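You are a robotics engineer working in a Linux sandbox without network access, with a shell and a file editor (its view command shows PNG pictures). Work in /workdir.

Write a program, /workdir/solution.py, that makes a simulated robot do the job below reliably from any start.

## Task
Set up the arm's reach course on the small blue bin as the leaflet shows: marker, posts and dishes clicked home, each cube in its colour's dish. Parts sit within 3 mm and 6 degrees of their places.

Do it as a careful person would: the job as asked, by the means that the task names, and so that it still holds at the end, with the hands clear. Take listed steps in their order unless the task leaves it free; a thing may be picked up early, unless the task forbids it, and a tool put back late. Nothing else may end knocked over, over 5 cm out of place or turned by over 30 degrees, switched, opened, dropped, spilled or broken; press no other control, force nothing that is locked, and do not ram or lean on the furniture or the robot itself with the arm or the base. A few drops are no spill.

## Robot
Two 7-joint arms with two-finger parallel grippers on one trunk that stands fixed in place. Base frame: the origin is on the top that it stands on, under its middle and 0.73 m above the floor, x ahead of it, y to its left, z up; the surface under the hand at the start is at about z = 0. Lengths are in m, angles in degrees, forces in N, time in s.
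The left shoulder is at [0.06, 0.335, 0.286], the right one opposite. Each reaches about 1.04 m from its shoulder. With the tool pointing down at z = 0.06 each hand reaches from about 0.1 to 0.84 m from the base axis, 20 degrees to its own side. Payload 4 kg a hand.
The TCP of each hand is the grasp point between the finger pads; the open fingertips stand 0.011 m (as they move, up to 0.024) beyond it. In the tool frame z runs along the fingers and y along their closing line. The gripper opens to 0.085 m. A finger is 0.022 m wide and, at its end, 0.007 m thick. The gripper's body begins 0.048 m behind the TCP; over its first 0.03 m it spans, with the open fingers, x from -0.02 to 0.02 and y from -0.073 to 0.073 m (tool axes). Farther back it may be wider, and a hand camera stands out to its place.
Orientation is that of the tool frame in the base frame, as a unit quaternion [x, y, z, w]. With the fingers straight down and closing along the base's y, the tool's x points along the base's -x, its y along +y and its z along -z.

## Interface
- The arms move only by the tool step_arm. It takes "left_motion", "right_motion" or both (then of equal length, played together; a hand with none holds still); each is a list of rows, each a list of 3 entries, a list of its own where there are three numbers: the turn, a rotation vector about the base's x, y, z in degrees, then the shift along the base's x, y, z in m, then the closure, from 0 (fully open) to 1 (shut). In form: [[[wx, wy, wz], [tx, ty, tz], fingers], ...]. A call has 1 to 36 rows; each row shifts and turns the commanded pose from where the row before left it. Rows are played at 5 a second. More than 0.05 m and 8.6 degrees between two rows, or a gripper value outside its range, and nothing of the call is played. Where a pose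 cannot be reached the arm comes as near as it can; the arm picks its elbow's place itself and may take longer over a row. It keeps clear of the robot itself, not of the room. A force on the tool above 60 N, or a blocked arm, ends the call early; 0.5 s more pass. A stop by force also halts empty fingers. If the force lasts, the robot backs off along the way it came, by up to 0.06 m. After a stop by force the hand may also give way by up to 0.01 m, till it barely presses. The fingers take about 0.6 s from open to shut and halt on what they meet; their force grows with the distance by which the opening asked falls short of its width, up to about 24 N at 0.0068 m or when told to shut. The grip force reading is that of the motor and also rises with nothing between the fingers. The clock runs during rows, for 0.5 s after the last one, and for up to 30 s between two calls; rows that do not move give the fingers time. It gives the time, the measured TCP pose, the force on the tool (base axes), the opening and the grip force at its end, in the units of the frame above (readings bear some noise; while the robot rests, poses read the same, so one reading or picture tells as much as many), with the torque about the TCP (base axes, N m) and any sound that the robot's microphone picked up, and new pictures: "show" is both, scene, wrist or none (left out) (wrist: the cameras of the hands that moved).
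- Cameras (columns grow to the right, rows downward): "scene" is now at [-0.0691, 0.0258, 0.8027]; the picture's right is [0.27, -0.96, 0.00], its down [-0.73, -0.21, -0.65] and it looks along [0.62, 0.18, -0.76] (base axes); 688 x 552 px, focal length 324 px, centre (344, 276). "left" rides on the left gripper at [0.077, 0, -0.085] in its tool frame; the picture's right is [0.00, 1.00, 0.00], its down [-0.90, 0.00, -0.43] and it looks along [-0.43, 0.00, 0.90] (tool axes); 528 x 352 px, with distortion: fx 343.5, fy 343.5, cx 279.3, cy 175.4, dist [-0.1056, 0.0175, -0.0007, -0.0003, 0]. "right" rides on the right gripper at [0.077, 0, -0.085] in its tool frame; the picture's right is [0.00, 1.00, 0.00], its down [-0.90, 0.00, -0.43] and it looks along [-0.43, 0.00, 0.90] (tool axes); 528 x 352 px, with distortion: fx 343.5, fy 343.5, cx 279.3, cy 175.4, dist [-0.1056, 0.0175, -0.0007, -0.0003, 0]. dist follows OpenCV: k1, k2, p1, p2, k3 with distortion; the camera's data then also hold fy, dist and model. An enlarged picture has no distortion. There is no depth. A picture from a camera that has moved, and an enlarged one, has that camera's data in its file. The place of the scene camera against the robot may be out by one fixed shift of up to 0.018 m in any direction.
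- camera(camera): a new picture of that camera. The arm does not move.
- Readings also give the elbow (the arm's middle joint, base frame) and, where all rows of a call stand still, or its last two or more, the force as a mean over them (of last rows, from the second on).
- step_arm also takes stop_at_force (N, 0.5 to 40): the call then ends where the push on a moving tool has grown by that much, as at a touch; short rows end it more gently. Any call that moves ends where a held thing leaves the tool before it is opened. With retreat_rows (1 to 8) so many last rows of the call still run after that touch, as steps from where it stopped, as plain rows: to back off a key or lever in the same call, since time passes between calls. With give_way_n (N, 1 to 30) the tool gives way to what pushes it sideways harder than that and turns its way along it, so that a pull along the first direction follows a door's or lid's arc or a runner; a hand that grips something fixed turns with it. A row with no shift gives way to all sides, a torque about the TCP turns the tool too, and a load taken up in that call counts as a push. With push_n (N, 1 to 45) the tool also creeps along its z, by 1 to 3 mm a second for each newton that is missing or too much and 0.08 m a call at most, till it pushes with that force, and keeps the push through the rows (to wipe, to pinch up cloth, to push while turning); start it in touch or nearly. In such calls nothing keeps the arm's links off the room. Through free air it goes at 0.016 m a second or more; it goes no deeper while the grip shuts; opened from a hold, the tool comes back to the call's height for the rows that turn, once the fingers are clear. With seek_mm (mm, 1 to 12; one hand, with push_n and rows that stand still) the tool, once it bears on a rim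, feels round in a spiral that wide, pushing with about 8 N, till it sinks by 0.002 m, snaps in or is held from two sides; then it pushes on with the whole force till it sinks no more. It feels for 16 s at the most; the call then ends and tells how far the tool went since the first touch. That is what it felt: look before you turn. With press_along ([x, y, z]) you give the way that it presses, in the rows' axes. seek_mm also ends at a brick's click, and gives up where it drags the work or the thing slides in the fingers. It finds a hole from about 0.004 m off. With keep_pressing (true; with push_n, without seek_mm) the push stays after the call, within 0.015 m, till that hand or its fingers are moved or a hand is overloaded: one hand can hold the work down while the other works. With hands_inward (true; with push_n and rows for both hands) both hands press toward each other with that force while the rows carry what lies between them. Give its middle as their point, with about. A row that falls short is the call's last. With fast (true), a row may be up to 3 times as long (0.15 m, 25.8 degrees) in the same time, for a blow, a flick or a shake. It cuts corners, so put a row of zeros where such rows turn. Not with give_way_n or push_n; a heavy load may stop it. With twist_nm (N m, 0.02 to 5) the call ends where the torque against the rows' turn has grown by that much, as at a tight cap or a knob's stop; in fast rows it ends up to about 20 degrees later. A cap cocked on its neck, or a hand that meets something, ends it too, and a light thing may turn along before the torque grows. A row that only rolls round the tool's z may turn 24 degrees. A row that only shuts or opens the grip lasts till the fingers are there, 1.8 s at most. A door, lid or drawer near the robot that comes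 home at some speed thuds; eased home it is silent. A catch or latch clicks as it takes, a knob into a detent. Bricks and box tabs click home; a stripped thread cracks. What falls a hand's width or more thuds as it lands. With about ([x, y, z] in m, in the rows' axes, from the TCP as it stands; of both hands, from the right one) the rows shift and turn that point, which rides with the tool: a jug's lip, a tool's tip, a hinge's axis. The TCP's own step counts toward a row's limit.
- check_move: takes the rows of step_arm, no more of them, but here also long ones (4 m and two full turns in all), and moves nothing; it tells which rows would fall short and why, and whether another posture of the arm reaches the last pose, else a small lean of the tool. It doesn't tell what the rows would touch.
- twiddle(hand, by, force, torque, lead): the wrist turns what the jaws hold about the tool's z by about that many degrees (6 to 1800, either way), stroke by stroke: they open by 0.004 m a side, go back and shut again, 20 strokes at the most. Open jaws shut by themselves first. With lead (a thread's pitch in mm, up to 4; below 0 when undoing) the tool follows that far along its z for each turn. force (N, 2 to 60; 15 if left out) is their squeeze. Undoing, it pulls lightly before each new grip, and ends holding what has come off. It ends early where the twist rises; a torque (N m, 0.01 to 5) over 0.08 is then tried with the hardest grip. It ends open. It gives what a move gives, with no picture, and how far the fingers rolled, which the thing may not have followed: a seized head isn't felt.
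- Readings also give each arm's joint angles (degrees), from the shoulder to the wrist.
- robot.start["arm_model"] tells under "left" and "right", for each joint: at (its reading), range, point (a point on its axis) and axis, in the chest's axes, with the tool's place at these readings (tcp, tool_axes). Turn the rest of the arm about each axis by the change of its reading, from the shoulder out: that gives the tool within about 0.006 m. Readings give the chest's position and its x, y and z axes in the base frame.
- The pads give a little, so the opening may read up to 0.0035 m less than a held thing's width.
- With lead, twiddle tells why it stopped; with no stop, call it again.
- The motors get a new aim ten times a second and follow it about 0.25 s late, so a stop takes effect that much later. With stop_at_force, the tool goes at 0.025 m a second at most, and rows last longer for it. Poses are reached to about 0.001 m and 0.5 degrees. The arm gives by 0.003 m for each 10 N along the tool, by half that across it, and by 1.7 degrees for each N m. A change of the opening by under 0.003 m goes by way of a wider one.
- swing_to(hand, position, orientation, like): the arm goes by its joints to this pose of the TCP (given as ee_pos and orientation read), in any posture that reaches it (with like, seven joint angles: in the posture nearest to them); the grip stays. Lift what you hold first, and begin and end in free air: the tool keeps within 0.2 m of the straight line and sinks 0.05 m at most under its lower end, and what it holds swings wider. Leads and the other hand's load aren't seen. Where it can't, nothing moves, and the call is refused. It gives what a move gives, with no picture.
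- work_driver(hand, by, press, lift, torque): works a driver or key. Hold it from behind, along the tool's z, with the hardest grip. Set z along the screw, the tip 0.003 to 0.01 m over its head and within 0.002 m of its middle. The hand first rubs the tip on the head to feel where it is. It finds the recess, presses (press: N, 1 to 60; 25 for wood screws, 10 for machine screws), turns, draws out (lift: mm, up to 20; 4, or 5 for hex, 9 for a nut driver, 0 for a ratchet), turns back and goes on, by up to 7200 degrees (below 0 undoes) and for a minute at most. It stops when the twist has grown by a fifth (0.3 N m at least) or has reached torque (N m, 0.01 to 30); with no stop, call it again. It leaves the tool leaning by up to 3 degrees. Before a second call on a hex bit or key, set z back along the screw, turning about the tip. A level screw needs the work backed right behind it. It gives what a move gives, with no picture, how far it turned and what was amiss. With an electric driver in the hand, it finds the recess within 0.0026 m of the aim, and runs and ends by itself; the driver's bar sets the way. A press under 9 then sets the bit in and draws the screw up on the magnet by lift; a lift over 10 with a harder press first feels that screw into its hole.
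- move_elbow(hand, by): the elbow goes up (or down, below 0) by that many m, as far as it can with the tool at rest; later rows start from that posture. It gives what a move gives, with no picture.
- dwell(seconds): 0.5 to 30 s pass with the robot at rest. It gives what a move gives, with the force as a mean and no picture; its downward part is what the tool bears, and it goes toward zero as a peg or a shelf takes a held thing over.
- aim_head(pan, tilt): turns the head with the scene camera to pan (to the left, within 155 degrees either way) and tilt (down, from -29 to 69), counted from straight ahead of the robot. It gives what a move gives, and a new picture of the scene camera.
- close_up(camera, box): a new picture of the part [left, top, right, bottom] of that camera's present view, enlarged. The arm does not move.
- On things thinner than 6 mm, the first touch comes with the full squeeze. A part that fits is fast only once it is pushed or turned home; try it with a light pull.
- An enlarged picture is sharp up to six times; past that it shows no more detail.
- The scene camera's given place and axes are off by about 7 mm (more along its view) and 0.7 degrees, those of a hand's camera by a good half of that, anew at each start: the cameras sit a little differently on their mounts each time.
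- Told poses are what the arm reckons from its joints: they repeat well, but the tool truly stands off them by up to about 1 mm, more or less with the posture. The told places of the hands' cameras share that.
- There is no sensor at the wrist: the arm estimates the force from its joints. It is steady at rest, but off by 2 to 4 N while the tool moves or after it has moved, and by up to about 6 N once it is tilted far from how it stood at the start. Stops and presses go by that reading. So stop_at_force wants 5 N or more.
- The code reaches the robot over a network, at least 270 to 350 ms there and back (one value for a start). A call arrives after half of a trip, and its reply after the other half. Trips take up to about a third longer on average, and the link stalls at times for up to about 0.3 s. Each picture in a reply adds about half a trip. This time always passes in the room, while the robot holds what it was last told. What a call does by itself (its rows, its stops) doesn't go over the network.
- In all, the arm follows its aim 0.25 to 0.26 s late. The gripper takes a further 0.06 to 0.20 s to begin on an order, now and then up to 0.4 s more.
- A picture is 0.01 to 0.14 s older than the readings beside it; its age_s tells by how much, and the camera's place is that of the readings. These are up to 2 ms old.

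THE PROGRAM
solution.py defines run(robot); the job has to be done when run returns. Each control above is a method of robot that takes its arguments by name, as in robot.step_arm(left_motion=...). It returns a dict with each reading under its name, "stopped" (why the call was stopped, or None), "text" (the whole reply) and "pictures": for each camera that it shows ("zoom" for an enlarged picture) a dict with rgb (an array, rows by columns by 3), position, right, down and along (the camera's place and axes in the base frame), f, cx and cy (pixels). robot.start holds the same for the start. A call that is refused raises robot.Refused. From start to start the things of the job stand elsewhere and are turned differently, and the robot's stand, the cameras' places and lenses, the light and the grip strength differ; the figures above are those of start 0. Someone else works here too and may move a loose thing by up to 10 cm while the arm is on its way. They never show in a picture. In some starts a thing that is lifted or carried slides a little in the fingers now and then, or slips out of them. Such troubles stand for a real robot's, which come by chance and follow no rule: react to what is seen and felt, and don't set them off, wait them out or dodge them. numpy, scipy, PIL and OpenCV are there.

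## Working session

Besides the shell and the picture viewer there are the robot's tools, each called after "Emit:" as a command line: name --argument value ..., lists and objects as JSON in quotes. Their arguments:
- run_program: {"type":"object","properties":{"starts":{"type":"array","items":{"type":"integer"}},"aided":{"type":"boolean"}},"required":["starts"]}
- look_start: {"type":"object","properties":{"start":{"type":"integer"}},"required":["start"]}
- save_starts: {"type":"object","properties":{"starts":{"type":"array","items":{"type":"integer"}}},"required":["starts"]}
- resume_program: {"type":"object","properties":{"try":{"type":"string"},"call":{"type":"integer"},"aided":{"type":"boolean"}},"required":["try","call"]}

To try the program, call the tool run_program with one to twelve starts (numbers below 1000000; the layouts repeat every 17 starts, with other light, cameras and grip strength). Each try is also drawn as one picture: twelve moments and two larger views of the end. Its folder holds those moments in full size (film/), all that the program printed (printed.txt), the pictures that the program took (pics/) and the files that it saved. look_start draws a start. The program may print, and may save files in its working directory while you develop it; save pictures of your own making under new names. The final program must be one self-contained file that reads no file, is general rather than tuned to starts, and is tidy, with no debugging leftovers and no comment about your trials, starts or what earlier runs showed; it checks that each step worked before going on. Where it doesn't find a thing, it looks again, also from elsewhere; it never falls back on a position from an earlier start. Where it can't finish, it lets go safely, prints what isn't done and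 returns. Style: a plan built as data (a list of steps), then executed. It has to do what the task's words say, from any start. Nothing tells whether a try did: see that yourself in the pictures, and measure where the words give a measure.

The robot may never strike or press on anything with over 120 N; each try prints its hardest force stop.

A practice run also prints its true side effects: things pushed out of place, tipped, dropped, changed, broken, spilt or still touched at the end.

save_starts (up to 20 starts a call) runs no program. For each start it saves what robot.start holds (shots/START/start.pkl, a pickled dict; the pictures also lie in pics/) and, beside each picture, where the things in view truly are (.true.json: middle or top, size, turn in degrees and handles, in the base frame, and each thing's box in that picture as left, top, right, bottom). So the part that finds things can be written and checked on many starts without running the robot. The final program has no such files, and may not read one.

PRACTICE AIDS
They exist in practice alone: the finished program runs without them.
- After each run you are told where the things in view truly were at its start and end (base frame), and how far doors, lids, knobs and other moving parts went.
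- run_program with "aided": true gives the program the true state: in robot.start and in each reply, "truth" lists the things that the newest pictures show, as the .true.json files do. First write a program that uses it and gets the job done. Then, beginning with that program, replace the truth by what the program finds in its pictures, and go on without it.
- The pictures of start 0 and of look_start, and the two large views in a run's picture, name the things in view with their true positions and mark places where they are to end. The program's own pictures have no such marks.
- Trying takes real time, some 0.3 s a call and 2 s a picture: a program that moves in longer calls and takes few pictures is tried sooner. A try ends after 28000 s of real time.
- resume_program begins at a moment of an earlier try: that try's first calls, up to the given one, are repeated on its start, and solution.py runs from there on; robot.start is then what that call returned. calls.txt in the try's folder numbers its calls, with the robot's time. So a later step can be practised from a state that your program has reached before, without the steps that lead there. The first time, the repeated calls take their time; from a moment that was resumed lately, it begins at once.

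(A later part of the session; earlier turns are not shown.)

```bash
cd /workdir; cat src/40_move.py
```

```text
# ---------------------------------------------------------------- moving

class Hands:
    """Works one arm at a time while the other is parked, and knows what the fingers hold."""

    def __init__(self, robot, world):
        self.robot, self.world = robot, world
        self.state = robot.start
        self.arms = [Arm(robot.start, side) for side in ("left", "right")]
        world.arm_bases = [Obstacle(Round((0, 0.34, 0.05)), make_pose(place=(*arm.shoulder[:2], 0)), 0.008, False)
                           for arm in self.arms]
        self.closure = 0.0
        self.held = None
        self.grip = None

    def call(self, control, **arguments):
        before, reply = self.tool, getattr(self.robot, control)(**arguments)
        self.state = {**self.state, "heard": None, "stopped": None, **reply}
        part, heard = self.held, str(self.state["heard"])
        if part is not None and ("snap" in heard or "pop" in heard):
            part.seated = heard.rfind("snap") > heard.rfind("pop")
        if part is not None and self.opening < 0.004:
            self.held = None
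            part.lose(before @ self.grip)
            raise Setback(f"the {part.name} slipped out of the fingers")
        return reply

    def joints(self, arm=None):
        return np.radians(self.state[f"{(arm or self.arm).side}_joint angles"])

    @property
    def tool(self):
        rotation = Rotation.from_quat(self.state[f"{self.arm.side}_orientation"])
        return make_pose(rotation.as_matrix(), self.state[f"{self.arm.side}_ee_pos"] - self.sag)

    @property
    def sag(self):
        """How much higher the tool's place reads than it is."""
        return self.arm.mount[6] * UP

    @property
    def opening(self):
        return min(self.state[f"{self.arm.side}_grip_width"], FULL_OPENING)

    def balls(self):
        """The balls of the hand and of what it holds."""
        load = [] if self.held is None else [load_balls(self.held, self.grip)]
        return np.concatenate([finger_balls(self.opening), body_balls(self.opening), *load])

    def mind(self, arm, parked=False):
        """Makes the arm other than this one an obstacle: as it stands, or as it would when parked."""
        other, = (each for each in self.arms if each is not arm)
        joints = other.inverse(other.parking[None])[0] if parked else self.joints(other)[None]
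        centres, radii = other.balls(joints, body_balls(FULL_OPENING)[::2])
        self.world.idle_arm = Obstacle(Balls(centres[0], radii), np.eye(4), 0.02, False)

    def select(self, arm):
        self.mind(arm)
        self.arm = arm
        self.closure = 1 - self.opening / FULL_OPENING

    def park(self):
        if np.linalg.norm(self.tool[:3, 3] - self.arm.parking[:3, 3]) > 0.02:
            self.travel(self.arm.parking)

    def step(self, rows, **options):
        return self.call("step_arm", **{f"{self.arm.side}_motion": rows}, **options)

    def still(self, count=1):
        return [[[0, 0, 0], [0, 0, 0], self.closure]] * count

    def set_opening(self, opening):
        self.closure = float(np.clip(1 - opening / FULL_OPENING, 0, 1))
        self.step(self.still())

    def glide(self, *targets, touch=None, pace=0.015):
        """Goes in straight lines through the targets. With touch (N) it tells whether that force stopped it."""
        rows, start = [], self.tool
        for target in targets:
            spin = Rotation.from_matrix(target[:3, :3] @ start[:3, :3].T).as_rotvec(degrees=True)
            shift = target[:3, 3] - start[:3, 3]
            count = int(max(np.linalg.norm(shift) / pace, np.linalg.norm(spin) / 4)) + 1
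            rows += [[(spin / count).tolist(), (shift / count).tolist(), self.closure]] * count
            start = target
        self.step(rows[:36], **({"stop_at_force": touch} if touch else {}))
        return bool(self.state["stopped"])

    def reach(self, *targets, touch=None):
        """Like glide, where nothing should be in the way."""
        self.glide(*targets, touch=touch)
        if np.linalg.norm(self.tool[:3, 3] - targets[-1][:3, 3]) > 0.005:
            raise Setback("the hand was stopped on its way")

    def push(self, place, force, depth=None):
        """Goes slowly down to a place and beyond it till the force is reached."""
        target = shifted(place, -(depth or 0.009 + 0.0006 * force) * UP)
        if not self.glide(target, touch=force, pace=0.002 if force > FEEL else 0.001):
            self.step([[[0, 0, 0], (self.tool - target)[:3, 3].tolist(), self.closure]])

    def withdraw(self):
        """Goes up and back to the hover pose."""
        self.glide(*approach(self.tool)[[2, -1]])

    def travel(self, target):
        if not self.find_way(target):
            raise Setback("the arm found no way")

    def find_way(self, target):
        """Swings to a pose in free air, around what is in the way. Tells whether there was a way."""
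        goal, barred = self.arm.inverse(target[None])[0][0], []
        while len(barred) < 6:
            obstacles = self.world.obstacles(without=self.held)
            route = Router(self.arm, obstacles, self.balls(), self.joints(), goal, barred).route()
            if route is None:
                break
            try:
                for leg in zip(route, route[1:]):
                    for joints in np.linspace(*leg, int(np.abs(leg[1] - leg[0]).max() / 1.8) + 2)[1:]:
                        self.swing(target if np.allclose(joints, goal) else self.arm.forward(joints[None])[0][0], joints)
                return True
            except self.robot.Refused:
                barred.append(leg)
        return False

    def swing(self, pose, joints):
        self.call("swing_to", hand=self.arm.side, position=(pose[:3, 3] + self.sag).tolist(),
                  orientation=Rotation.from_matrix(pose[:3, :3]).as_quat().tolist(), like=np.degrees(joints).tolist())
        if np.linalg.norm(self.tool[:3, 3] - pose[:3, 3]) > 0.02:
            raise Setback("the arm was stopped on its way")

    def look(self):
        picture = self.call("camera", camera=self.arm.side)["pictures"][self.arm.side]
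        self.arm.casts.append(grey_balance(picture["rgb"]))
        view = View(picture, self.arm.mount, np.median(self.arm.casts, 0))
        for corners in hand_hulls(self.opening):
            view.cover(to_world(self.tool, corners))
        return view

    def look_at(self, target, distance, points, weights=None, earlier=(), facing=UP):
        """Goes to a good view of the points around target and takes it; None where there is none."""
        weights = np.ones(len(points)) if weights is None else weights
        pose = best_view(self.arm, self.world, self.balls(), self.joints(), target, distance, points, weights,
                         earlier, facing)
        return self.look() if pose is not None and self.find_way(pose) else None
```

```bash
cd /workdir; head -c 29000 src/50_job.py
```

```text
# ---------------------------------------------------------------- the job

class Job:
    """Carries out the steps of the plan."""

    def __init__(self, robot):
        self.world = World(build_kit())
        self.hands = Hands(robot, self.world)
        self.way_back = None

    # Getting to know the table

    def find_bin(self):
        """Finds the plate with the head camera, parking the arms where they are in the way."""
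        hands = self.hands
        aims = [None] + [(pan, tilt) for tilt in (50, 66) for pan in (15, 55, -25, -65)]
        for parked, tries in ((hands.arms[1], aims[:1]), (hands.arms[0], aims)):
            hands.select(parked)
            hands.park()
            for aim in tries:
                reply = hands.call("aim_head", pan=aim[0], tilt=aim[1]) if aim else hands.call("camera", camera="scene")
                self.world.plate = self.plate_in_scene(View(reply["pictures"]["scene"]))
                if self.world.plate is not None:
                    hands.select(hands.arms[0])
                    return
        raise Setback("the peg plate was not found")

    def plate_in_scene(self, view):
        blue = blur(np.float32(likeness(view.hsv, BLUE)), 0.08 * view.focal)
        for pixel in peaks(blue, 0.15 * view.focal, 0.08, 4):
            near = view.on_level(pixel, PLATE_TOP)
            half = np.minimum(np.array([0.30, 0.24]) * view.scale(near), view.size / 2)
            middle = np.clip(pixel, half, view.size - half)
            if np.hypot(*near[:2]) < 1.2:
                box = [int(edge) for edge in (*middle - half, *middle + half)]
                zoom = self.hands.call("close_up", camera="scene", box=box)["pictures"]["zoom"]
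                plate = find_plate(View(zoom, cast=view.cast), near)
                if plate is not None:
                    return plate
        return None

    def find_leaflet(self):
        """Finds the leaflet's stand, the one tall thing near the bin. Till then the hand stays above its height."""
        world = self.world
        self.use(min(self.hands.arms, key=lambda arm: np.linalg.norm(arm.shoulder - world.plate[:3, 3])), False)
        spread = np.array([[x, y, 0] for x in (-0.2, -0.1, 0, 0.1, 0.2) for y in (-0.08, 0, 0.08)])
        best_pose, best_score = None, 1.2
        for tried, bearing in enumerate(np.radians([0, 25, -25, 90, -90, 180])):
            if best_score > 2 or (best_pose is not None and tried >= 3):
                break
            frame = world.plate @ make_pose(turn("z", bearing)) @ make_pose(place=(0, 0.38, -0.02))
            view = self.hands.look_at(frame[:3, 3], 0.48, to_world(frame, spread), facing=unit(UP - frame[:3, 1]))
            pose, score = (None, 0) if view is None else find_leaflet(view)
            if score > best_score:
                best_pose, best_score = pose, score
        world.leaflet, world.stay_high = best_pose, False

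    def use(self, arm, calibrated=True):
        """Changes to an arm. Its camera is measured against the plate's holes before its first work."""
        if arm is not self.hands.arm:
            self.hands.park()
            self.hands.select(arm)
        if calibrated and not arm.calibrated:
            self.calibrate()

    def calibrate(self):
        sightings, tools = [], []
        for distance in (0.36, 0.27, 0.22, 0.30, 0.24, 0.28, 0.33):
            view = self.view_plate(distance, tools)
            tools.append(self.hands.tool)
            holes, pixels = match_holes(view, self.world.plate)
            if len(holes) >= 6:
                sightings.append((view, holes, pixels))
            if len(sightings) >= 4:
                plate, mount, misfit = adjust(sightings, self.world.plate, with_mount=True)
                if misfit < 0.6:
                    self.hands.arm.mount, self.hands.arm.calibrated = mount, True
                    self.world.move_plate(plate)
                    return
                sightings.pop(0)
        raise Setback("the hand camera could not be measured against the plate")

    def view_plate(self, distance, earlier=()):
        """Takes a view of the whole plate and finds the plate in it anew."""
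        plate = self.world.plate
        points = to_world(plate, np.concatenate([HOLES, STRIPE[4::12]]) + 0.003 * UP)
        view = self.hands.look_at(plate[:3, 3], distance, points, earlier=earlier)
        if view is None:
            raise Setback("the hand camera cannot be brought over the plate")
        found = find_plate(view, plate[:3, 3]) if distance > 0.3 else None
        if found is not None:
            self.world.move_plate(found)
        return view

    def check_plate(self, view):
        """Brings the plate's pose up to date from the holes in a view. The fewer they are, the less it may change."""
        holes, pixels = match_holes(view, self.world.plate)
        if len(holes) < 2:
            return False
        plate, _, misfit = adjust([(view, holes, pixels)], self.world.plate)
        change = np.linalg.norm(to_world(plate, holes) - to_world(self.world.plate, holes), axis=1).mean()
        if misfit > 1 or change > 0.002 * len(holes):
            return False
        self.world.move_plate(plate)
        return True

    def find_parts(self):
        world = self.world
        self.use(self.hands.arm)
        self.search([world.holder, *world.parts.values()], world.plate[:3, 3], 0.38, 10)
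        corners = [(x * 0.08, y * 0.14, 0) for x in (-1, 1) for y in (-1, 1)]
        world.table_spots += [*to_world(world.plate, corners), *(arm.shoulder for arm in self.hands.arms)]

    def search(self, wanted, centre, spread, views):
        """Looks around a centre, each time where most is still unseen, till the wanted parts are found."""
        world, hands = self.world, self.hands
        cells = table_cells(world) + 0.012 * UP
        weights = np.exp(-(np.linalg.norm((cells - centre)[:, :2], axis=1) / spread) ** 2)
        weights *= gap(world.fixtures(), cells) > 0.005
        if len(wanted) > 1:
            weights *= cells[:, 2] < LID_FLOOR
        neighbours = ramp(cdist(cells, cells), 0.17, 0.08)
        for _ in range(3 * views):
            if views == 0 or all(part.score > SURE for part in wanted):
                break
            best = (neighbours @ weights).argmax()
            near = np.linalg.norm(cells - cells[best], axis=1) < 0.3
            view = hands.look_at(cells[best], 0.38, cells[near], weights[near])
            weights *= 1 - 0.5 * neighbours[best]
            if view is not None:
                views -= 1
                self.notice(view)
                shown = (view.shows(view.project(cells), 15) & (np.linalg.norm(cells - view.eye, axis=1) < 0.6)
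                         & ~hidden(world.fixtures(), cells, view.eye))
                weights[shown] *= 0.04

    def notice(self, view, target=None):
        """Brings the loose parts up to date with a view. Where two claim one spot, the better fit has it."""
        world = self.world
        loose = [part for part in (world.holder, *world.parts.values()) if not part.home]
        for part in loose:
            if part.score > 0 and np.linalg.norm(part.middle - view.eye) < 0.55:
                self.track(view, part, 0.55 if part is target else 0.85)
            if part.score < (0.9 if target is None else SURE) and not part.seated:
                seen, propped = spot(view, world, part, world.fixtures(without=part))
                if seen.score > max(part.score + 0.03, FOUND):
                    part.pose, part.score, part.propped = seen.pose, seen.score, propped
        placed = sorted((part for part in world.parts.values() if part.pose is not None),
                        key=lambda part: part.score + part.seated)
        for worse, better in itertools.combinations(placed, 2):
            if worse.pose is not None and not worse.seated and (worse.overlaps(better) or better.overlaps(worse)):
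                worse.pose, worse.score = None, 0.0
        world.table_spots += [part.middle for part in placed if part.score > SURE]

    def track(self, view, part, plain):
        """Measures a known part anew. It counts as gone if it isn't there though that share of it is in plain view."""
        obstacles = self.world.things(without=part)
        share = visible_share(view, part, part.pose, obstacles)
        if share < plain - 0.15:
            return
        seen = seated_fit(view, self.world, part, obstacles) if part.seated else follow(view, part, obstacles)
        if seen.score > FOLLOWED:
            part.pose, part.score = seen.pose, max(part.score, seen.score * seen.alone, FOLLOWED)
        elif share > plain:
            part.lose(part.pose, still_in_the_way=part.score > SURE)

    def locate(self, part):
        """Looks for a part whose pose isn't known: first where it was last, then farther around."""
        if part.score == 0 and part.strayed:
            self.search([part], part.last_place, 0.15, 3)
        for arm in sorted(self.hands.arms, key=lambda arm: arm is not self.hands.arm):
            if part.score == 0:
                self.use(arm)
                self.search([part], self.world.plate[:3, 3], 0.45, 10)
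        if part.score == 0:
            part.ruled_out.clear()
            part.last_place = part.last_place if part.strayed else self.world.plate[:3, 3]
            raise Setback(f"the {part.name} was not found")

    # Putting a part in its place

    def install(self, part):
        """Puts a part in its place, if what carries it is there. One that ends well off the middle is set right."""
        if part.home or not (part.base is None or part.base.home):
            return
        for allowed in (0.55 * TOLERANCE, 0.8 * TOLERANCE, TOLERANCE):
            self.take(part)
            self.seat(part)
            if self.check(part, self.hands.look(), allowed):
                return
        raise Setback(f"the {part.name} is not home")

    def take(self, part):
        """Gets the part into a grip that fits its place, setting it down on the way where that is needed."""
        for _ in range(4):
            move = self.fetch(part)
            if move.place is None:
                return
            self.set_down(part, move)
        raise Setback(f"the {part.name} could not be taken so that it fits")

    def choose_move(self, part):
        """The best way to take the part. It has a place only where the part first has to be set down elsewhere."""
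        move = self.onward_move(part, part.pose, part.propped)
        move = move or self.clearing_move(part, square_picks) or self.clearing_move(part, rough_picks)
        if move is None:
            if part.score < SURE:
                part.ruled_out.append(part.middle)
            for other in [other for other in self.world.parts.values() if other.pose is not None and not other.seated]:
                if other is part or other.score < 0.85:
                    other.lose(other.pose)
            raise Setback(f"the {part.name} cannot be reached")
        return move

    def onward_move(self, part, pose, propped=False):
        """The move that takes an upright part from a pose to its place, or sets another more upright; or None."""
        world, picks = self.world, self.picks(square_picks, part, pose)
        if tilt_of(pose) < 10 and not propped:
            move = direct_move(picks, world, part)
            return move and move._replace(place=None)
        moves = side_moves(picks, world, part, set_down_rotations(part, tilt_of(pose) - 25))
        return next((move for move in moves[:6] if can_carry(move, world, part)), None)

    def clearing_move(self, part, finder):
        """A move that sets the part down elsewhere as it is, if possible where it can be taken onward; or None."""
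        moves = side_moves(self.picks(finder, part, part.pose), self.world, part, [part.pose[:3, :3]])
        first = None
        for move in (move for move in moves[:24:2] if can_carry(move, self.world, part)):
            if self.onward_move(part, move.place @ move.grip):
                return move
            first = first or move
        return first

    def picks(self, finder, part, pose):
        """The finder's ways to take a part with either arm; changing arms counts against a way."""
        hands, picks = self.hands, []
        for arm in hands.arms:
            extra = 0 if arm is hands.arm else 1.5 if arm.calibrated else 2.5
            hands.mind(arm, parked=arm is not hands.arm)
            picks += [pick._replace(cost=pick.cost + extra)
                      for pick in finder(arm, self.world, part, hands.joints(arm), pose)]
        hands.mind(hands.arm)
        return sorted(picks, key=lambda pick: pick.cost)

    def fetch(self, part):
        """Grips the part, looking at it on the way since it may have been moved."""
        hands, world = self.hands, self.world
        for _ in range(5):
            self.locate(part)
            move = self.choose_move(part)
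            self.use(move.arm)
            hands.set_opening(part.width + move.spare)
            hands.travel(approach(move.pick)[-1])
            move = self.aim(part, move, 0.015)
            if move is None:
                continue
            part.failed_picks.append(move.pick)
            hands.reach(approach(move.pick)[2], touch=8)
            move = self.aim(part, move, 0.006)
            if move is None:
                part.failed_picks.pop()
                hands.glide(shifted(hands.tool, -BACK * hands.tool[:3, 2]))
                continue
            hands.reach(move.pick, touch=8)
            self.grasp(part, move)
            part.failed_picks.clear()
            return move
        raise Setback(f"the {part.name} was not where it had been seen")

    def grasp(self, part, move):
        """Shuts the fingers. A grip that is to take the part to its place has to have its very width."""
        hands = self.hands
        hands.set_opening(0)
        if hands.opening < 0.004 or (move.place is None and not -0.005 < hands.opening - part.width < 0.004):
            part.lose(part.pose, still_in_the_way=True)
            raise Setback(f"the fingers missed the {part.name}")
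        hands.held, hands.grip = part, np.linalg.inv(hands.tool) @ move.pick @ move.grip
        hands.grip[1, 3] = move.grip[1, 3] + np.median(hands.arm.grip_middles)
        self.way_back = move._replace(place=hands.tool, grip=hands.grip)
        if move.place is None:
            self.note_grip(part)

    def aim(self, part, move, limit):
        """Looks at the part and corrects the move; None if the part is off by more than limit or hemmed in."""
        before = part.pose
        self.notice(self.hands.look(), part)
        if part.score == 0:
            part.ruled_out.append(to_world(before, part.shape.middle))
            return None
        change = part.pose @ np.linalg.inv(before)
        pick = change @ move.pick
        if np.linalg.norm(pick[:3, 3] - move.pick[:3, 3]) > limit or np.trace(change[:3, :3]) < 2.9:
            return None
        cost = serving_costs(move.arm, self.world, part, pick[None], move.grip[None], move.spare, 0.002)[0][0]
        return move._replace(pick=pick) if cost < np.inf else None

    def note_grip(self, part):
        """Measures where the part sits in the fingers before it is lifted, and makes sure of its colour."""
        hands = self.hands
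        seen = held_fit(hands.look(), part, hands.tool @ hands.grip, (0.003, 0.001, 0, 0, 0, 0))
        if seen.tint < 0.3:
            hands.held = None
            part.ruled_out.append(part.middle)
            part.lose(part.pose)
            raise Setback(f"what the fingers took is not the {part.name}")
        if seen.score > 0.5:
            hands.grip = np.linalg.inv(hands.tool) @ seen.pose
            hands.arm.grip_middles.append(hands.grip[1, 3])
            hands.grip[1, 3] = np.median(hands.arm.grip_middles)

    def slide(self, part):
        """How far the part has slid down in the fingers since they took it."""
        hands = self.hands
        pose = hands.tool @ hands.grip
        seen = held_fit(hands.look(), part, pose, (0, 0.001, 0.004, 0, 10 * (part.kind == "dish"), 0))
        if tilt_of(np.linalg.inv(pose) @ seen.pose) > 8 or seen.score < 0.2:
            raise Setback(f"the {part.name} has turned in the fingers")
        return np.clip((pose - seen.pose)[2, 3], 0, 0.01) * (seen.score > FOUND)

    def set_down(self, part, move):
        """Carries the held part to the move's place on the table and leaves it there."""
        hands = self.hands
        hands.withdraw()
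        hands.travel(approach(move.place)[-1])
        if not hands.glide(approach(move.place)[2], shifted(move.place, 0.008 * UP), touch=6):
            hands.push(move.place, FEEL, depth=0.004)
        self.release(part, move.place @ move.grip)

    def release(self, part, pose):
        hands = self.hands
        part.pose, part.score, part.propped, hands.held = pose, FOLLOWED, False, None
        hands.set_opening(max(part.width, hands.opening) + LET_GO)
        hands.withdraw()

    def seat(self, part):
        """Takes the held part to its place, puts it in, moves it to the middle of its play and lets go."""
        hands = self.hands
        if not part.seated:
            hands.withdraw()
            self.put_in(part, self.line_up(part))
        place = self.tool_for(part, self.world.goal(part), hands.tool)
        if np.hypot(*(place - hands.tool)[:2, 3]) > 0.001 or np.abs(place - hands.tool)[:3, :3].max() > 0.03:
            hands.glide(shifted(place, (hands.tool - place)[2, 3] * UP), touch=8, pace=0.002)
            hands.push(hands.tool, FEEL if part.kind == "cube" else CLICK)
        self.release(part, hands.tool @ hands.grip)

    def tool_for(self, part, pose, like):
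        """The tool pose nearest to like that has the held part at a pose."""
        tools = spun(part, pose) @ np.linalg.inv(self.hands.grip)
        best = tools[np.einsum("nij,ij->n", tools[:, :3, :3], like[:3, :3]).argmax()]
        if isinstance(part.shape, Round):
            spin = yaw_of(like[:3, :3] @ best[:3, :3].T)
            best = pose @ make_pose(turn("z", spin)) @ np.linalg.inv(pose) @ best
        return best

    def line_up(self, part):
        """Brings the held part just over its place. Gives the tool's pose for the part at home."""
        hands, world = self.hands, self.world
        for _ in range(3):
            held = Move(0, hands.arm, hands.tool, hands.grip, LET_GO, None)
            moves = place_options(held, world, part, spun(part, world.landing(part)))
            if not moves:
                break
            hands.travel(approach(moves[0].place)[-1])
            view = hands.look()
            if not self.check_plate(view):
                self.check_plate(self.view_plate(0.36))
                continue
            if part.base is not None:
                self.measure(part.base, view, Obstacle(part.shape, hands.tool @ hands.grip, 0, False), least=0.8)
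            place = self.realign(part, moves[0].place)
            if place is None:
                continue
            hands.reach(approach(place)[2], shifted(place, (part.entry + 0.010) * UP), touch=8)
            self.check_plate(hands.look())
            place = self.realign(part, place)
            if place is not None:
                return place
            hands.withdraw()
        raise Setback(f"the {part.name} cannot be lined up with its place")

    def realign(self, part, place):
        """Corrects the place by what is now known of the course; None if it is out of reach from here."""
        hands, world = self.hands, self.world
        if hands.opening < part.width - 0.004:
            raise Setback(f"the {part.name} has slid to its thin end")
        corrected = self.tool_for(part, world.landing(part), place)
        cost = serving_costs(hands.arm, world, part, corrected[None], hands.grip[None], LET_GO, 0.0015)[0][0]
        return corrected if cost < np.inf and np.hypot(*(corrected - place)[:2, 3]) < 0.02 else None

    def put_in(self, part, place):
        """Lowers the part into its seat and clicks it home. While it meets the rim, it is lifted and tried anew."""
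        hands = self.hands
        sideways = np.array([np.cross(place[:3, 1], UP), place[:3, 1]]) * (1, 1, 0)
        rim, entered = part.entry, part.entry - 0.003
        for tried, nudge in enumerate(NUDGES):
            aim = shifted(place, nudge @ sideways)
            over = shifted(aim, (rim + 0.004) * UP)
            hands.glide(shifted(hands.tool, max((over - hands.tool)[2, 3], 0) * UP), over, touch=12)
            hands.push(aim, FEEL if not part.pegged else PROBE if tried else CLICK)
            height = (hands.tool - aim)[2, 3]
            rim = max(rim, height)
            if not part.seated and (height < entered or height - self.slide(part) < entered):
                self.press_home(part, aim)
            if part.seated:
                hands.grip = np.linalg.inv(shifted(aim, (hands.tool - aim)[2, 3] * UP)) @ place @ hands.grip
                return
            place = self.aim_anew(part, place)
        raise Setback(f"the {part.name} does not go into its seat")

    def aim_anew(self, part, place):
        """Corrects the place while the part rests on the rim. The bin may have moved, and a dish in the fingers."""
        hands, view = self.hands, self.hands.look()
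        self.check_plate(view)
        landing, pose = self.world.landing(part), hands.tool @ hands.grip
        if part.kind == "dish":
            resting = shifted(pose, ((landing - pose)[2, 3] + part.entry) * UP)
            seen = held_fit(view, part, resting, (0.004, 0.001, 0, 0, 3, 0))
            if seen.score > SURE:
                hands.grip = np.linalg.inv(hands.tool) @ shifted(pose, (seen.pose - pose)[:3, 3] * (1, 1, 0))
        return self.tool_for(part, landing, place)

    def press_home(self, part, place):
        """Presses a part that has entered its seat till it is heard to click. A cube just lies there."""
        hands = self.hands
        part.seated = part.kind == "cube"
        for force in (CLICK, STIFF):
            if not part.seated:
                hands.push(place, force)
        if not part.seated and part.pegged and (hands.tool - place)[2, 3] < 0:
            self.grip_higher(part)
            hands.push(place, STIFF)
            if not part.seated:
                raise Setback(f"the {part.name} does not click")

    def grip_higher(self, part):
        """Takes a new grip on a part that stands in its hole, since the fingertips have met the plate."""
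        hands = self.hands
        hands.set_opening(part.width + LET_GO)
        hands.glide(shifted(hands.tool, 0.006 * UP))
        hands.set_opening(0)

    def measure(self, part, view, *covers, least=FOUND):
        """Measures a part at its place; tells whether the view shows it there."""
        obstacles = self.world.things(without=part) + list(covers)
        if visible_share(view, part, self.world.landing(part), obstacles) < 0.4:
            return False
        seen = seated_fit(view, self.world, part, obstacles)
        if seen.score < least:
            return False
        part.pose, part.score = seen.pose, seen.score
        return True

    def sits(self, part, view, allowed=TOLERANCE):
        return (part.seated and self.measure(part, view, least=SURE if part.kind == "cube" else FOUND)
                and (np.array(self.world.offset(part)) < (allowed, TURN_TOLERANCE)).all())

    def check(self, part, view=None, allowed=TOLERANCE):
        """Looks whether the part sits in its place: in the view given, and if need be from other sides."""
        hands, tools = self.hands, []
        part.score = 0.0
        while len(tools) < (3 if part.score == 0 else 2):
            if view is None:
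                middle = to_world(self.world.goal(part), part.shape.middle)
                view = hands.look_at(middle, 0.22, (middle + 0.02 * UP)[None], earlier=tools)
            tools.append(hands.tool)
            if view is not None:
                self.check_plate(view)
                if self.sits(part, view, allowed):
                    part.home = True
                    return True
            view = None
        part.home = False
        if part.score == 0:
            part.lose(part.pose, still_in_the_way=True)
        elif part.kind == "cube" and tilt_of(part.pose) > TURN_TOLERANCE / 2:
            part.seated = False
        return False

    def recover(self):
        """After a setback: sets down what is held, opens the fingers and gets clear."""
        hands, part = self.hands, self.hands.held
        if part is not None and part.seated:
            self.release(part, hands.tool @ hands.grip)
        elif part is not None:
            hands.withdraw()
            part.pose = hands.tool @ hands.grip
            held = Move(0, hands.arm, hands.tool, hands.grip, LET_GO, None)
            self.set_down(part, (side_moves([held], self.world, part, set_down_rotations(part)) + [self.way_back])[0])
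        elif hands.tool[2, 3] < 0.25:
            hands.set_opening(hands.opening + LET_GO)
            hands.withdraw()

    # Finishing

    def inspect(self):
        """Looks over the course. A part that isn't seen in its place gets a closer look, and so does its base."""
        world = self.world
        placed = [part for part in world.parts.values() if part.home]
        view = self.view_plate(0.31)
        self.check_plate(view)
        for part in placed:
            if not any(other.base is part for other in placed) and not self.sits(part, view):
                while part is not None and not self.check(part) and not part.seated:
                    part = part.base

    def park(self):
        self.hands.park()


Step = namedtuple("Step", "title action arguments tries essential")


def build_plan(parts):
    plan = [Step("find the bin", Job.find_bin, (), 2, True),
            Step("find the leaflet's stand", Job.find_leaflet, (), 2, True),
            Step("find the parts", Job.find_parts, (), 2, True)]
    building = [Step(f"put in the {part.name}", Job.install, (part,), 5, False) for part in parts.values()]
    mending = [step._replace(tries=2) for step in building]
    return (plan + building + [Step("inspect the course", Job.inspect, (), 2, False)] + mending
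            + [Step("take the hand away", Job.park, (), 2, False)])


def execute(job, step):
    """Carries out a step, recovering after each setback. Tells whether it worked."""
    for _ in range(step.tries):
        try:
            step.action(job, *step.arguments)
            return True
        except Exception as trouble:
            print(f"{step.title}: {trouble}")
        try:
            job.recover()
        except Exception as trouble:
            print(f"getting clear: {trouble}")
    return False


def run(robot):
    job = Job(robot)
    for step in build_plan(job.world.parts):
        if not execute(job, step) and step.essential:
            break
    missing = [part.name for part in job.world.parts.values() if not part.home]
    print("Not done: " + ", ".join(missing) if missing else "The course is set up.")
```

```bash
cd /workdir; cat src/90_dev.py; cat tools/build.py tools/lk.py tools/t_st.py tools/x_drop.py; ls; ls runs 2>/dev/null | tail -30
```

```text
# ================================================================ DEV HOOKS
import pickle as _pk, time as _time, copy as _copy, traceback as _tb
_LOG = open("log.txt", "w", buffering=1)
_J = {}
def _log(*a):
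    print("%6.1f" % _J["job"].hands.state["t"] if "job" in _J else "", *a, file=_LOG)
def _mm(v): return np.round(np.asarray(v) * 1000, 1).tolist()
def _truth(part, pose):
    if pose is None: return "nopose"
    T = _J["job"].hands.state.get("truth") or []
    c = [t for t in T if t["name"].endswith(part.kind)]
    m = to_world(pose, [0, 0, part.shape.height / 2])
    if not c: return "at%s tilt%.1f" % (np.round(m, 3).tolist(), tilt_of(pose))
    t = min(c, key=lambda t: np.linalg.norm(m - t["centre"]))
    y = " dyaw%.0f" % ((np.degrees(yaw_of(pose)) - t["yaw"] + 45) % 90 - 45) if part.kind == "cube" else ""
    return "at%s err%s tilt%.1f/%s%s" % (np.round(m, 3).tolist(), _mm(m - t["centre"]), tilt_of(pose), t["tilt"], y)
def _wrap(cls, name):
    def deco(f):
        old = getattr(cls, name)
        setattr(cls, name, lambda self, *a, **k: f(old, self, *a, **k))
    return deco
@_wrap(Job, "__init__")
def _(old, self, robot):
    old(self, robot); _J["job"] = self; _J["n"] = 0; _J["calls"] = 0
@_wrap(Hands, "call")
def _(old, self, control, **k):
    _J["calls"] += 1
    try:
        r = old(self, control, **k)
    except self.robot.Refused as e:
        _log("   REFUSED", control, str(e)[:200]); raise
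    if "pictures" in r and r["pictures"]: _J["pic"] = r["pictures"]
    s = self.arm.side
    if (r.get("stopped") and k.get("stop_at_force") not in (FEEL, CLICK, STIFF)) or r.get("heard") not in (None, "snap"):
        went = [l.split(":")[1].strip() for l in r["text"].split("\n") if "went since" in l]
        _log("   #%d" % _J["calls"], control, {a: b for a, b in k.items() if a in ("push_n", "stop_at_force")}, str(r.get("stopped"))[:90], "heard", r.get("heard"), went, "F", r.get(s + "_force"), "w", r.get(s + "_grip_width"))
    elif "short" in r.get("text", ""):
        _log("   #%d" % _J["calls"], control, [l for l in r["text"].split("\n") if "short" in l])
    return r
@_wrap(Hands, "swing")
def _(old, self, pose, joints):
    old(self, pose, joints)
    d = np.degrees(np.abs(self.joints() - joints).max())
    if d > 12: _log("   swing posture differs", np.degrees(joints).round(), np.degrees(self.joints()).round())
@_wrap(Hands, "look")
def _(old, self):
    v = old(self); _J["n"] += 1
    p = dict(_J["pic"][self.arm.side]); p["png"] = cv2.imencode(".png", p.pop("rgb"))[1]
    w = self.world
    _pk.dump(dict(pic=p, truth=self.state.get("truth"), mount=self.arm.mount, tool=self.tool, opening=self.opening, held=self.held and self.held.name, grip=self.grip,
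                  plate=w.plate, leaflet=w.leaflet, seated=[q.name for q in w.parts.values() if q.seated], propped=[q.name for q in w.parts.values() if q.propped], strayed={q.name: q.last_place for q in w.parts.values()}, parts={q.name: (q.pose, q.score, q.home) for q in (w.holder, *w.parts.values())}, call=_J["calls"], side=self.arm.side), open("look%03d.pkl" % _J["n"], "wb"))
    _log("  look%03d #%d" % (_J["n"], _J["calls"]))
    return v
@_wrap(Hands, "set_opening")
def _(old, self, o):
    old(self, o)
    if o == 0: _log("   closed", self.opening, self.state[self.arm.side + "_grasp_force"], self.state[self.arm.side + "_force"])
@_wrap(Job, "calibrate")
def _(old, self):
    old(self); m = self.hands.arm.mount
    _log("calibrated", self.hands.arm.side, _mm(m[:3]), np.degrees(m[3:6]).round(2), "sag", _mm(m[6]), "plate", self.world.plate[:3, 3].round(4), np.degrees(yaw_of(self.world.plate)).round(2))
@_wrap(Job, "find_leaflet")
def _(old, self):
    old(self); L = self.world.leaflet
    _log("leaflet", None if L is None else (L[:2, 3].round(3), np.degrees(yaw_of(L)).round()))
@_wrap(Job, "find_parts")
def _(old, self):
    old(self)
    _log("parts", [(p.name, round(float(p.score), 2), None if p.pose is None else p.middle.round(2).tolist() + [round(float(tilt_of(p.pose)))]) for p in (self.world.holder, *self.world.parts.values())])
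@_wrap(Job, "choose_move")
def _(old, self, part):
    m = old(self, part)
    _log(" move", part.name, m.arm.side, "lean%.0f cost%.1f spare%d" % (np.degrees(np.arctan2(m.grip[0, 2], -m.grip[2, 2])), m.cost, m.spare * 1000), "" if m.place is None else "SIDE %s tilt %.0f->%.0f%s" % (m.place[:3, 3].round(2), tilt_of(part.pose), tilt_of(m.place @ m.grip), " propped" * part.propped), "cpu%.0f" % _time.process_time())
    return m
@_wrap(Job, "aim")
def _(old, self, part, move, limit):
    before = part.middle; m = old(self, part, move, limit)
    _log("   aim", "ok" if m else "REPLAN", "s%.2f" % part.score, _truth(part, part.pose), "moved", None if part.pose is None else _mm(part.middle - before))
    return m
def _inhand(self, part):
    h = self.hands; T = [t for t in (h.state.get("truth") or []) if t["name"].endswith(part.kind)]
    if not T: return ""
    pose = h.tool @ h.grip; m = to_world(pose, [0, 0, part.shape.height / 2]); t = min(T, key=lambda t: np.linalg.norm(m - t["centre"]))
    return "true-est(part axes)%s tilt%.1f/%s" % (_mm((t["centre"] - m) @ pose[:3, :3]), tilt_of(pose), t["tilt"])
@_wrap(Job, "note_grip")
def _(old, self, part):
    g = self.hands.grip.copy(); _J["fits"] = []; old(self, part)
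    _log("   noted", _J["fits"], _mm(to_local(g, self.hands.grip[:3, 3])), _inhand(self, part))
@_wrap(Job, "aim_anew")
def _(old, self, part, place):
    g = self.hands.grip.copy(); _J["fits"] = []; p = old(self, part, place)
    _log("   ANEW", _J["fits"], _mm(to_local(g, self.hands.grip[:3, 3])), _mm((p - place)[:3, 3]), _inhand(self, part)); return p
@_wrap(Job, "grip_higher")
def _(old, self, part):
    _log("   REGRIP", _inhand(self, part)); old(self, part)
@_wrap(Job, "slide")
def _(old, self, part):
    _J["fits"] = []; s = old(self, part)
    _log("   slide", _J["fits"], "slid%.1f" % (1000 * s), _inhand(self, part))
    return s
@_wrap(Fitter, "fit")
def _(old, self, *a, **k):
    s = old(self, *a, **k); _J.setdefault("fits", []).append(round(float(s.score), 2)); return s
@_wrap(Job, "check_plate")
def _(old, self, view):
    b = self.world.plate; ok = old(self, view); p = self.world.plate
    _log("   plate", ok, len(match_holes(view, p)[0]), _mm(p[:3, 3] - b[:3, 3]), "%.2f" % np.degrees(yaw_of(p) - yaw_of(b)), "z%.4f" % p[2, 3])
    return ok
@_wrap(Hands, "push")
def _(old, self, target, force, **k):
    part = self.held; before = self.tool; old(self, target, force, **k)
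    if part is not None and self.tool[2, 3] > 0.12:
        _log("   pushed", force, "SNAP" if part.seated else "-", "before", _mm((before - target)[:2, 3]), "vs landing", _mm((self.tool @ self.grip)[:3, 3] - self.world.landing(part)[:3, 3]), "" if self.state["stopped"] else "nostop")
@_wrap(Job, "measure")
def _(old, self, part, view, *c, **k):
    _J["fits"] = []; ok = old(self, part, view, *c, **k)
    _log("   base" if c else "   sits", part.name, ok, _J["fits"], np.round(np.array(self.world.offset(part)) * [1000, 1], 1).tolist() if part.pose is not None else None, _truth(part, part.pose))
    return ok
@_wrap(Job, "recover")
def _(old, self):
    try: old(self)
    except Exception as e: _log("!! RECOVER", e if isinstance(e, Setback) else _tb.format_exc()); raise
@_wrap(Part, "lose")
def _(old, self, *a, **k):
    _log("   LOST", self.name, "score%.2f" % self.score); old(self, *a, **k)
_execute = execute
def execute(job, step):
    if step.arguments and step.arguments[0].home: return True
    if _J.get("stop"): return True
    _log("==", step.title, "#%d" % _J["calls"], "cpu%.0f" % _time.process_time())
    def action(job, *a):
        try: return step.action(job, *a)
        except (Setback, job.hands.robot.Refused) as e:
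            _log("!! SETBACK", e); _J["setbacks"] = _J.get("setbacks", 0) + 1
            if _J["setbacks"] >= MAX_SETBACKS: _J["stop"] = True
            raise
        except Exception:
            _log("Error", _tb.format_exc()); _J["stop"] = True
            raise
    try:
        ok = _execute(job, step._replace(action=action))
    except Exception:
        _log(_tb.format_exc()); raise
    if step.title == STOP_AFTER: _J["stop"] = True
    return ok
import sys,glob
src='\n'.join(open(f).read() for f in sorted(glob.glob('/workdir/src/[1-5]*.py')))
if len(sys.argv)>1:
    src+=open('/workdir/src/90_dev.py').read()+'MAX_SETBACKS=%s\nSTOP_AFTER=%r\n'%(sys.argv[1],sys.argv[2] if len(sys.argv)>2 else None)
    if len(sys.argv)>3: src+=open(sys.argv[3]).read()
compile(src,'solution.py','exec'); open('/workdir/solution.py','w').write(src); print(len(src.split('\n')),'lines')
"""show look pickles: lk.py out cols zoom run n n n ..."""
import sys; sys.path.insert(0,'/workdir/tools')
from lib import *
from mont import mont
def load(run,n):
    d=pickle.load(open(f'/workdir/runs/{run}/look{int(n):03d}.pkl','rb'))
    d['pic']['rgb']=cv2.imdecode(d['pic']['png'],1)
    d['view']=View(d['pic'],np.zeros(7) if d['mount'] is None else np.append(d['mount'],0)[:7])
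    for c in hand_hulls(d['opening']): d['view'].cover(to_world(d['tool'],c))
    return d
if __name__=='__main__':
    out,cols,zoom,run=sys.argv[1],int(sys.argv[2]),float(sys.argv[3]),sys.argv[4]
    ims=[]
    for n in sys.argv[5:]:
        if '_' in n: run=n; continue
        d=load(run,n); im=d['pic']['rgb'][...,::-1].copy()
        if zoom>1:
            h,w=im.shape[:2]; cw,ch=int(w/zoom),int(h/zoom); x0=279-cw//2; y0=min(h-ch,max(0,235-ch//2))
            im=cv2.resize(im[y0:y0+ch,x0:x0+cw],(w,h),interpolation=cv2.INTER_CUBIC)
        cv2.putText(im,f'{run[-7:]} {n}',(3,14),0,0.5,(0,0,255),1); ims.append(im)
    cv2.imwrite(out,mont(ims,cols))
class _R: Refused=KeyError
def restore(run,n):
    d=load(run,n); s=int(run.split('start')[1])%17
    r=_R(); r.start=pickle.load(open(f'/workdir/shots/{s}/start.pkl','rb'))
    J=Job(r); W=J.world; H=J.hands; W.stay_high=False; W.plate=d['plate']; W.leaflet=d['leaflet']
    for q in (W.holder,*W.parts.values()):
        q.pose,q.score,q.home=d['parts'][q.name]; q.seated=q.home or q.name in d.get('seated',())
        q.propped=q.name in d.get('propped',()); q.last_place=d.get('strayed',{}).get(q.name)
        if q.pose is not None and q.score>SURE: W.table_spots.append(q.middle)
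    for a in H.arms: H.state={**H.state,a.side+'_joint angles':np.degrees(a.inverse((d['tool'] if a.side==d['side'] else a.parking)[None])[0][0])}
    a=[a for a in H.arms if a.side==d['side']][0]; a.mount=np.zeros(7) if d['mount'] is None else np.append(d['mount'],0)[:7]; a.calibrated=True
    H.state.update({a.side+'_ee_pos':d['tool'][:3,3]+a.mount[6]*UP,a.side+'_orientation':Rotation.from_matrix(d['tool'][:3,:3]).as_quat(),a.side+'_grip_width':d['opening']})
    H.select(a)
    if d['held']: H.held,H.grip=W.parts[d['held']],d['grip']
    return J,d
"""t_st.py run 'part' n... : scores by stance"""
import sys; sys.path.insert(0,'/workdir/tools')
from lk import *
run,name=sys.argv[1:3]
for n in sys.argv[3:]:
    J,d=restore(run,n); W=J.world; p=W.parts[name]; v=d['view']
    if p.pose is not None: print('   had',p.middle.round(3),round(float(tilt_of(p.pose))),round(p.score,2))
    p.pose=None; p.score=0; p.last_place=np.zeros(3)
    f=Fitter(v,p,v.on_level(v.size/2,0.03),W.fixtures(without=p)); px=colour_patches(f,W)
    print(n,'patches',[tuple(int(a) for a in q) for q in px][:6],[(t['centre'],t.get('tilt')) for t in truth_of(d['truth'] or [],p) if t['centre'][2]<0.13])
    for stance in('upright','lying','propped'):
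        pr=stance=='propped'; res=[]; t0=time.time()
        for foot in itertools.islice(footings(f,W,px,stance),3-pr):
            for R in stance_rotations(p,stance):
                st=resting_pose(p.shape,R,foot); s=f.fit(st,stages=Fitter.STAGES,**freedom(p,st,pr,[0.008 if pr else 0.005]*3,20))
                res.append((s.score*s.alone,s))
        res.sort(key=lambda r:-r[0])
        print('   ',stance,len(res),'%.1fs'%(time.time()-t0),[('%.2f*%.2f'%(s.score,s.alone),to_world(s.pose,p.shape.middle).round(3).tolist(),round(float(tilt_of(s.pose)))) for _,s in res[:2]])

# ---- stress: drop parts soon after they are lifted
_DR = np.random.default_rng(int(_time.time() * 1000) % 100000); _dropped = set()
DROP_P = {"marker": 0.7, "post": 0.6, "dish": 0.7, "cube": 0.3}
@_wrap(Hands, "withdraw")
def _(old, self):
    old(self); part = self.held
    if part is None or part.name in _dropped or part.seated: return
    _dropped.add(part.name)
    if _DR.random() > DROP_P[part.kind]: return
    a = _DR.uniform(0, 2 * np.pi); ax = _DR.uniform(0, 2 * np.pi); w = _DR.uniform(0, 7)
    row = lambda c, k=1: [[k * w * np.cos(ax), k * w * np.sin(ax), 0], [k * 0.012 * np.cos(a), k * 0.012 * np.sin(a), 0.015 if k == 1 else 0], c]
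    rows = [row(1), row(1), row(0.1), row(0.1), row(0.1, 0), row(0.1, 0), row(0.1, -1), row(0.1, -1), row(1, -1), row(1, -1)] + [row(1, 0)] * 4
    r = self.robot.step_arm(**{self.arm.side + "_motion": rows}); _J["calls"] += 1
    _log("!! DROP", part.name, r.get("heard"), r.get("stopped"))
    self.state = {**self.state, **r}; self.closure = 1.0
    self.step(self.still())
pics
runs
shots
solution.py
src
src_v1
src_v2
src_v3
src_v4
src_v5
start0
tools
view
008_start20
008_start21
008_start22
008_start24
008_start25
009_start0
009_start12
009_start2
009_start6
010_start0
010_start1
010_start12
010_start6
011_start0
011_start35
011_start37
011_start44
012_start44
013_start30
013_start31
013_start42
013_start54
014_start33
014_start41
014_start48
014_start71
015_start36
015_start38
015_start39
015_start43
```

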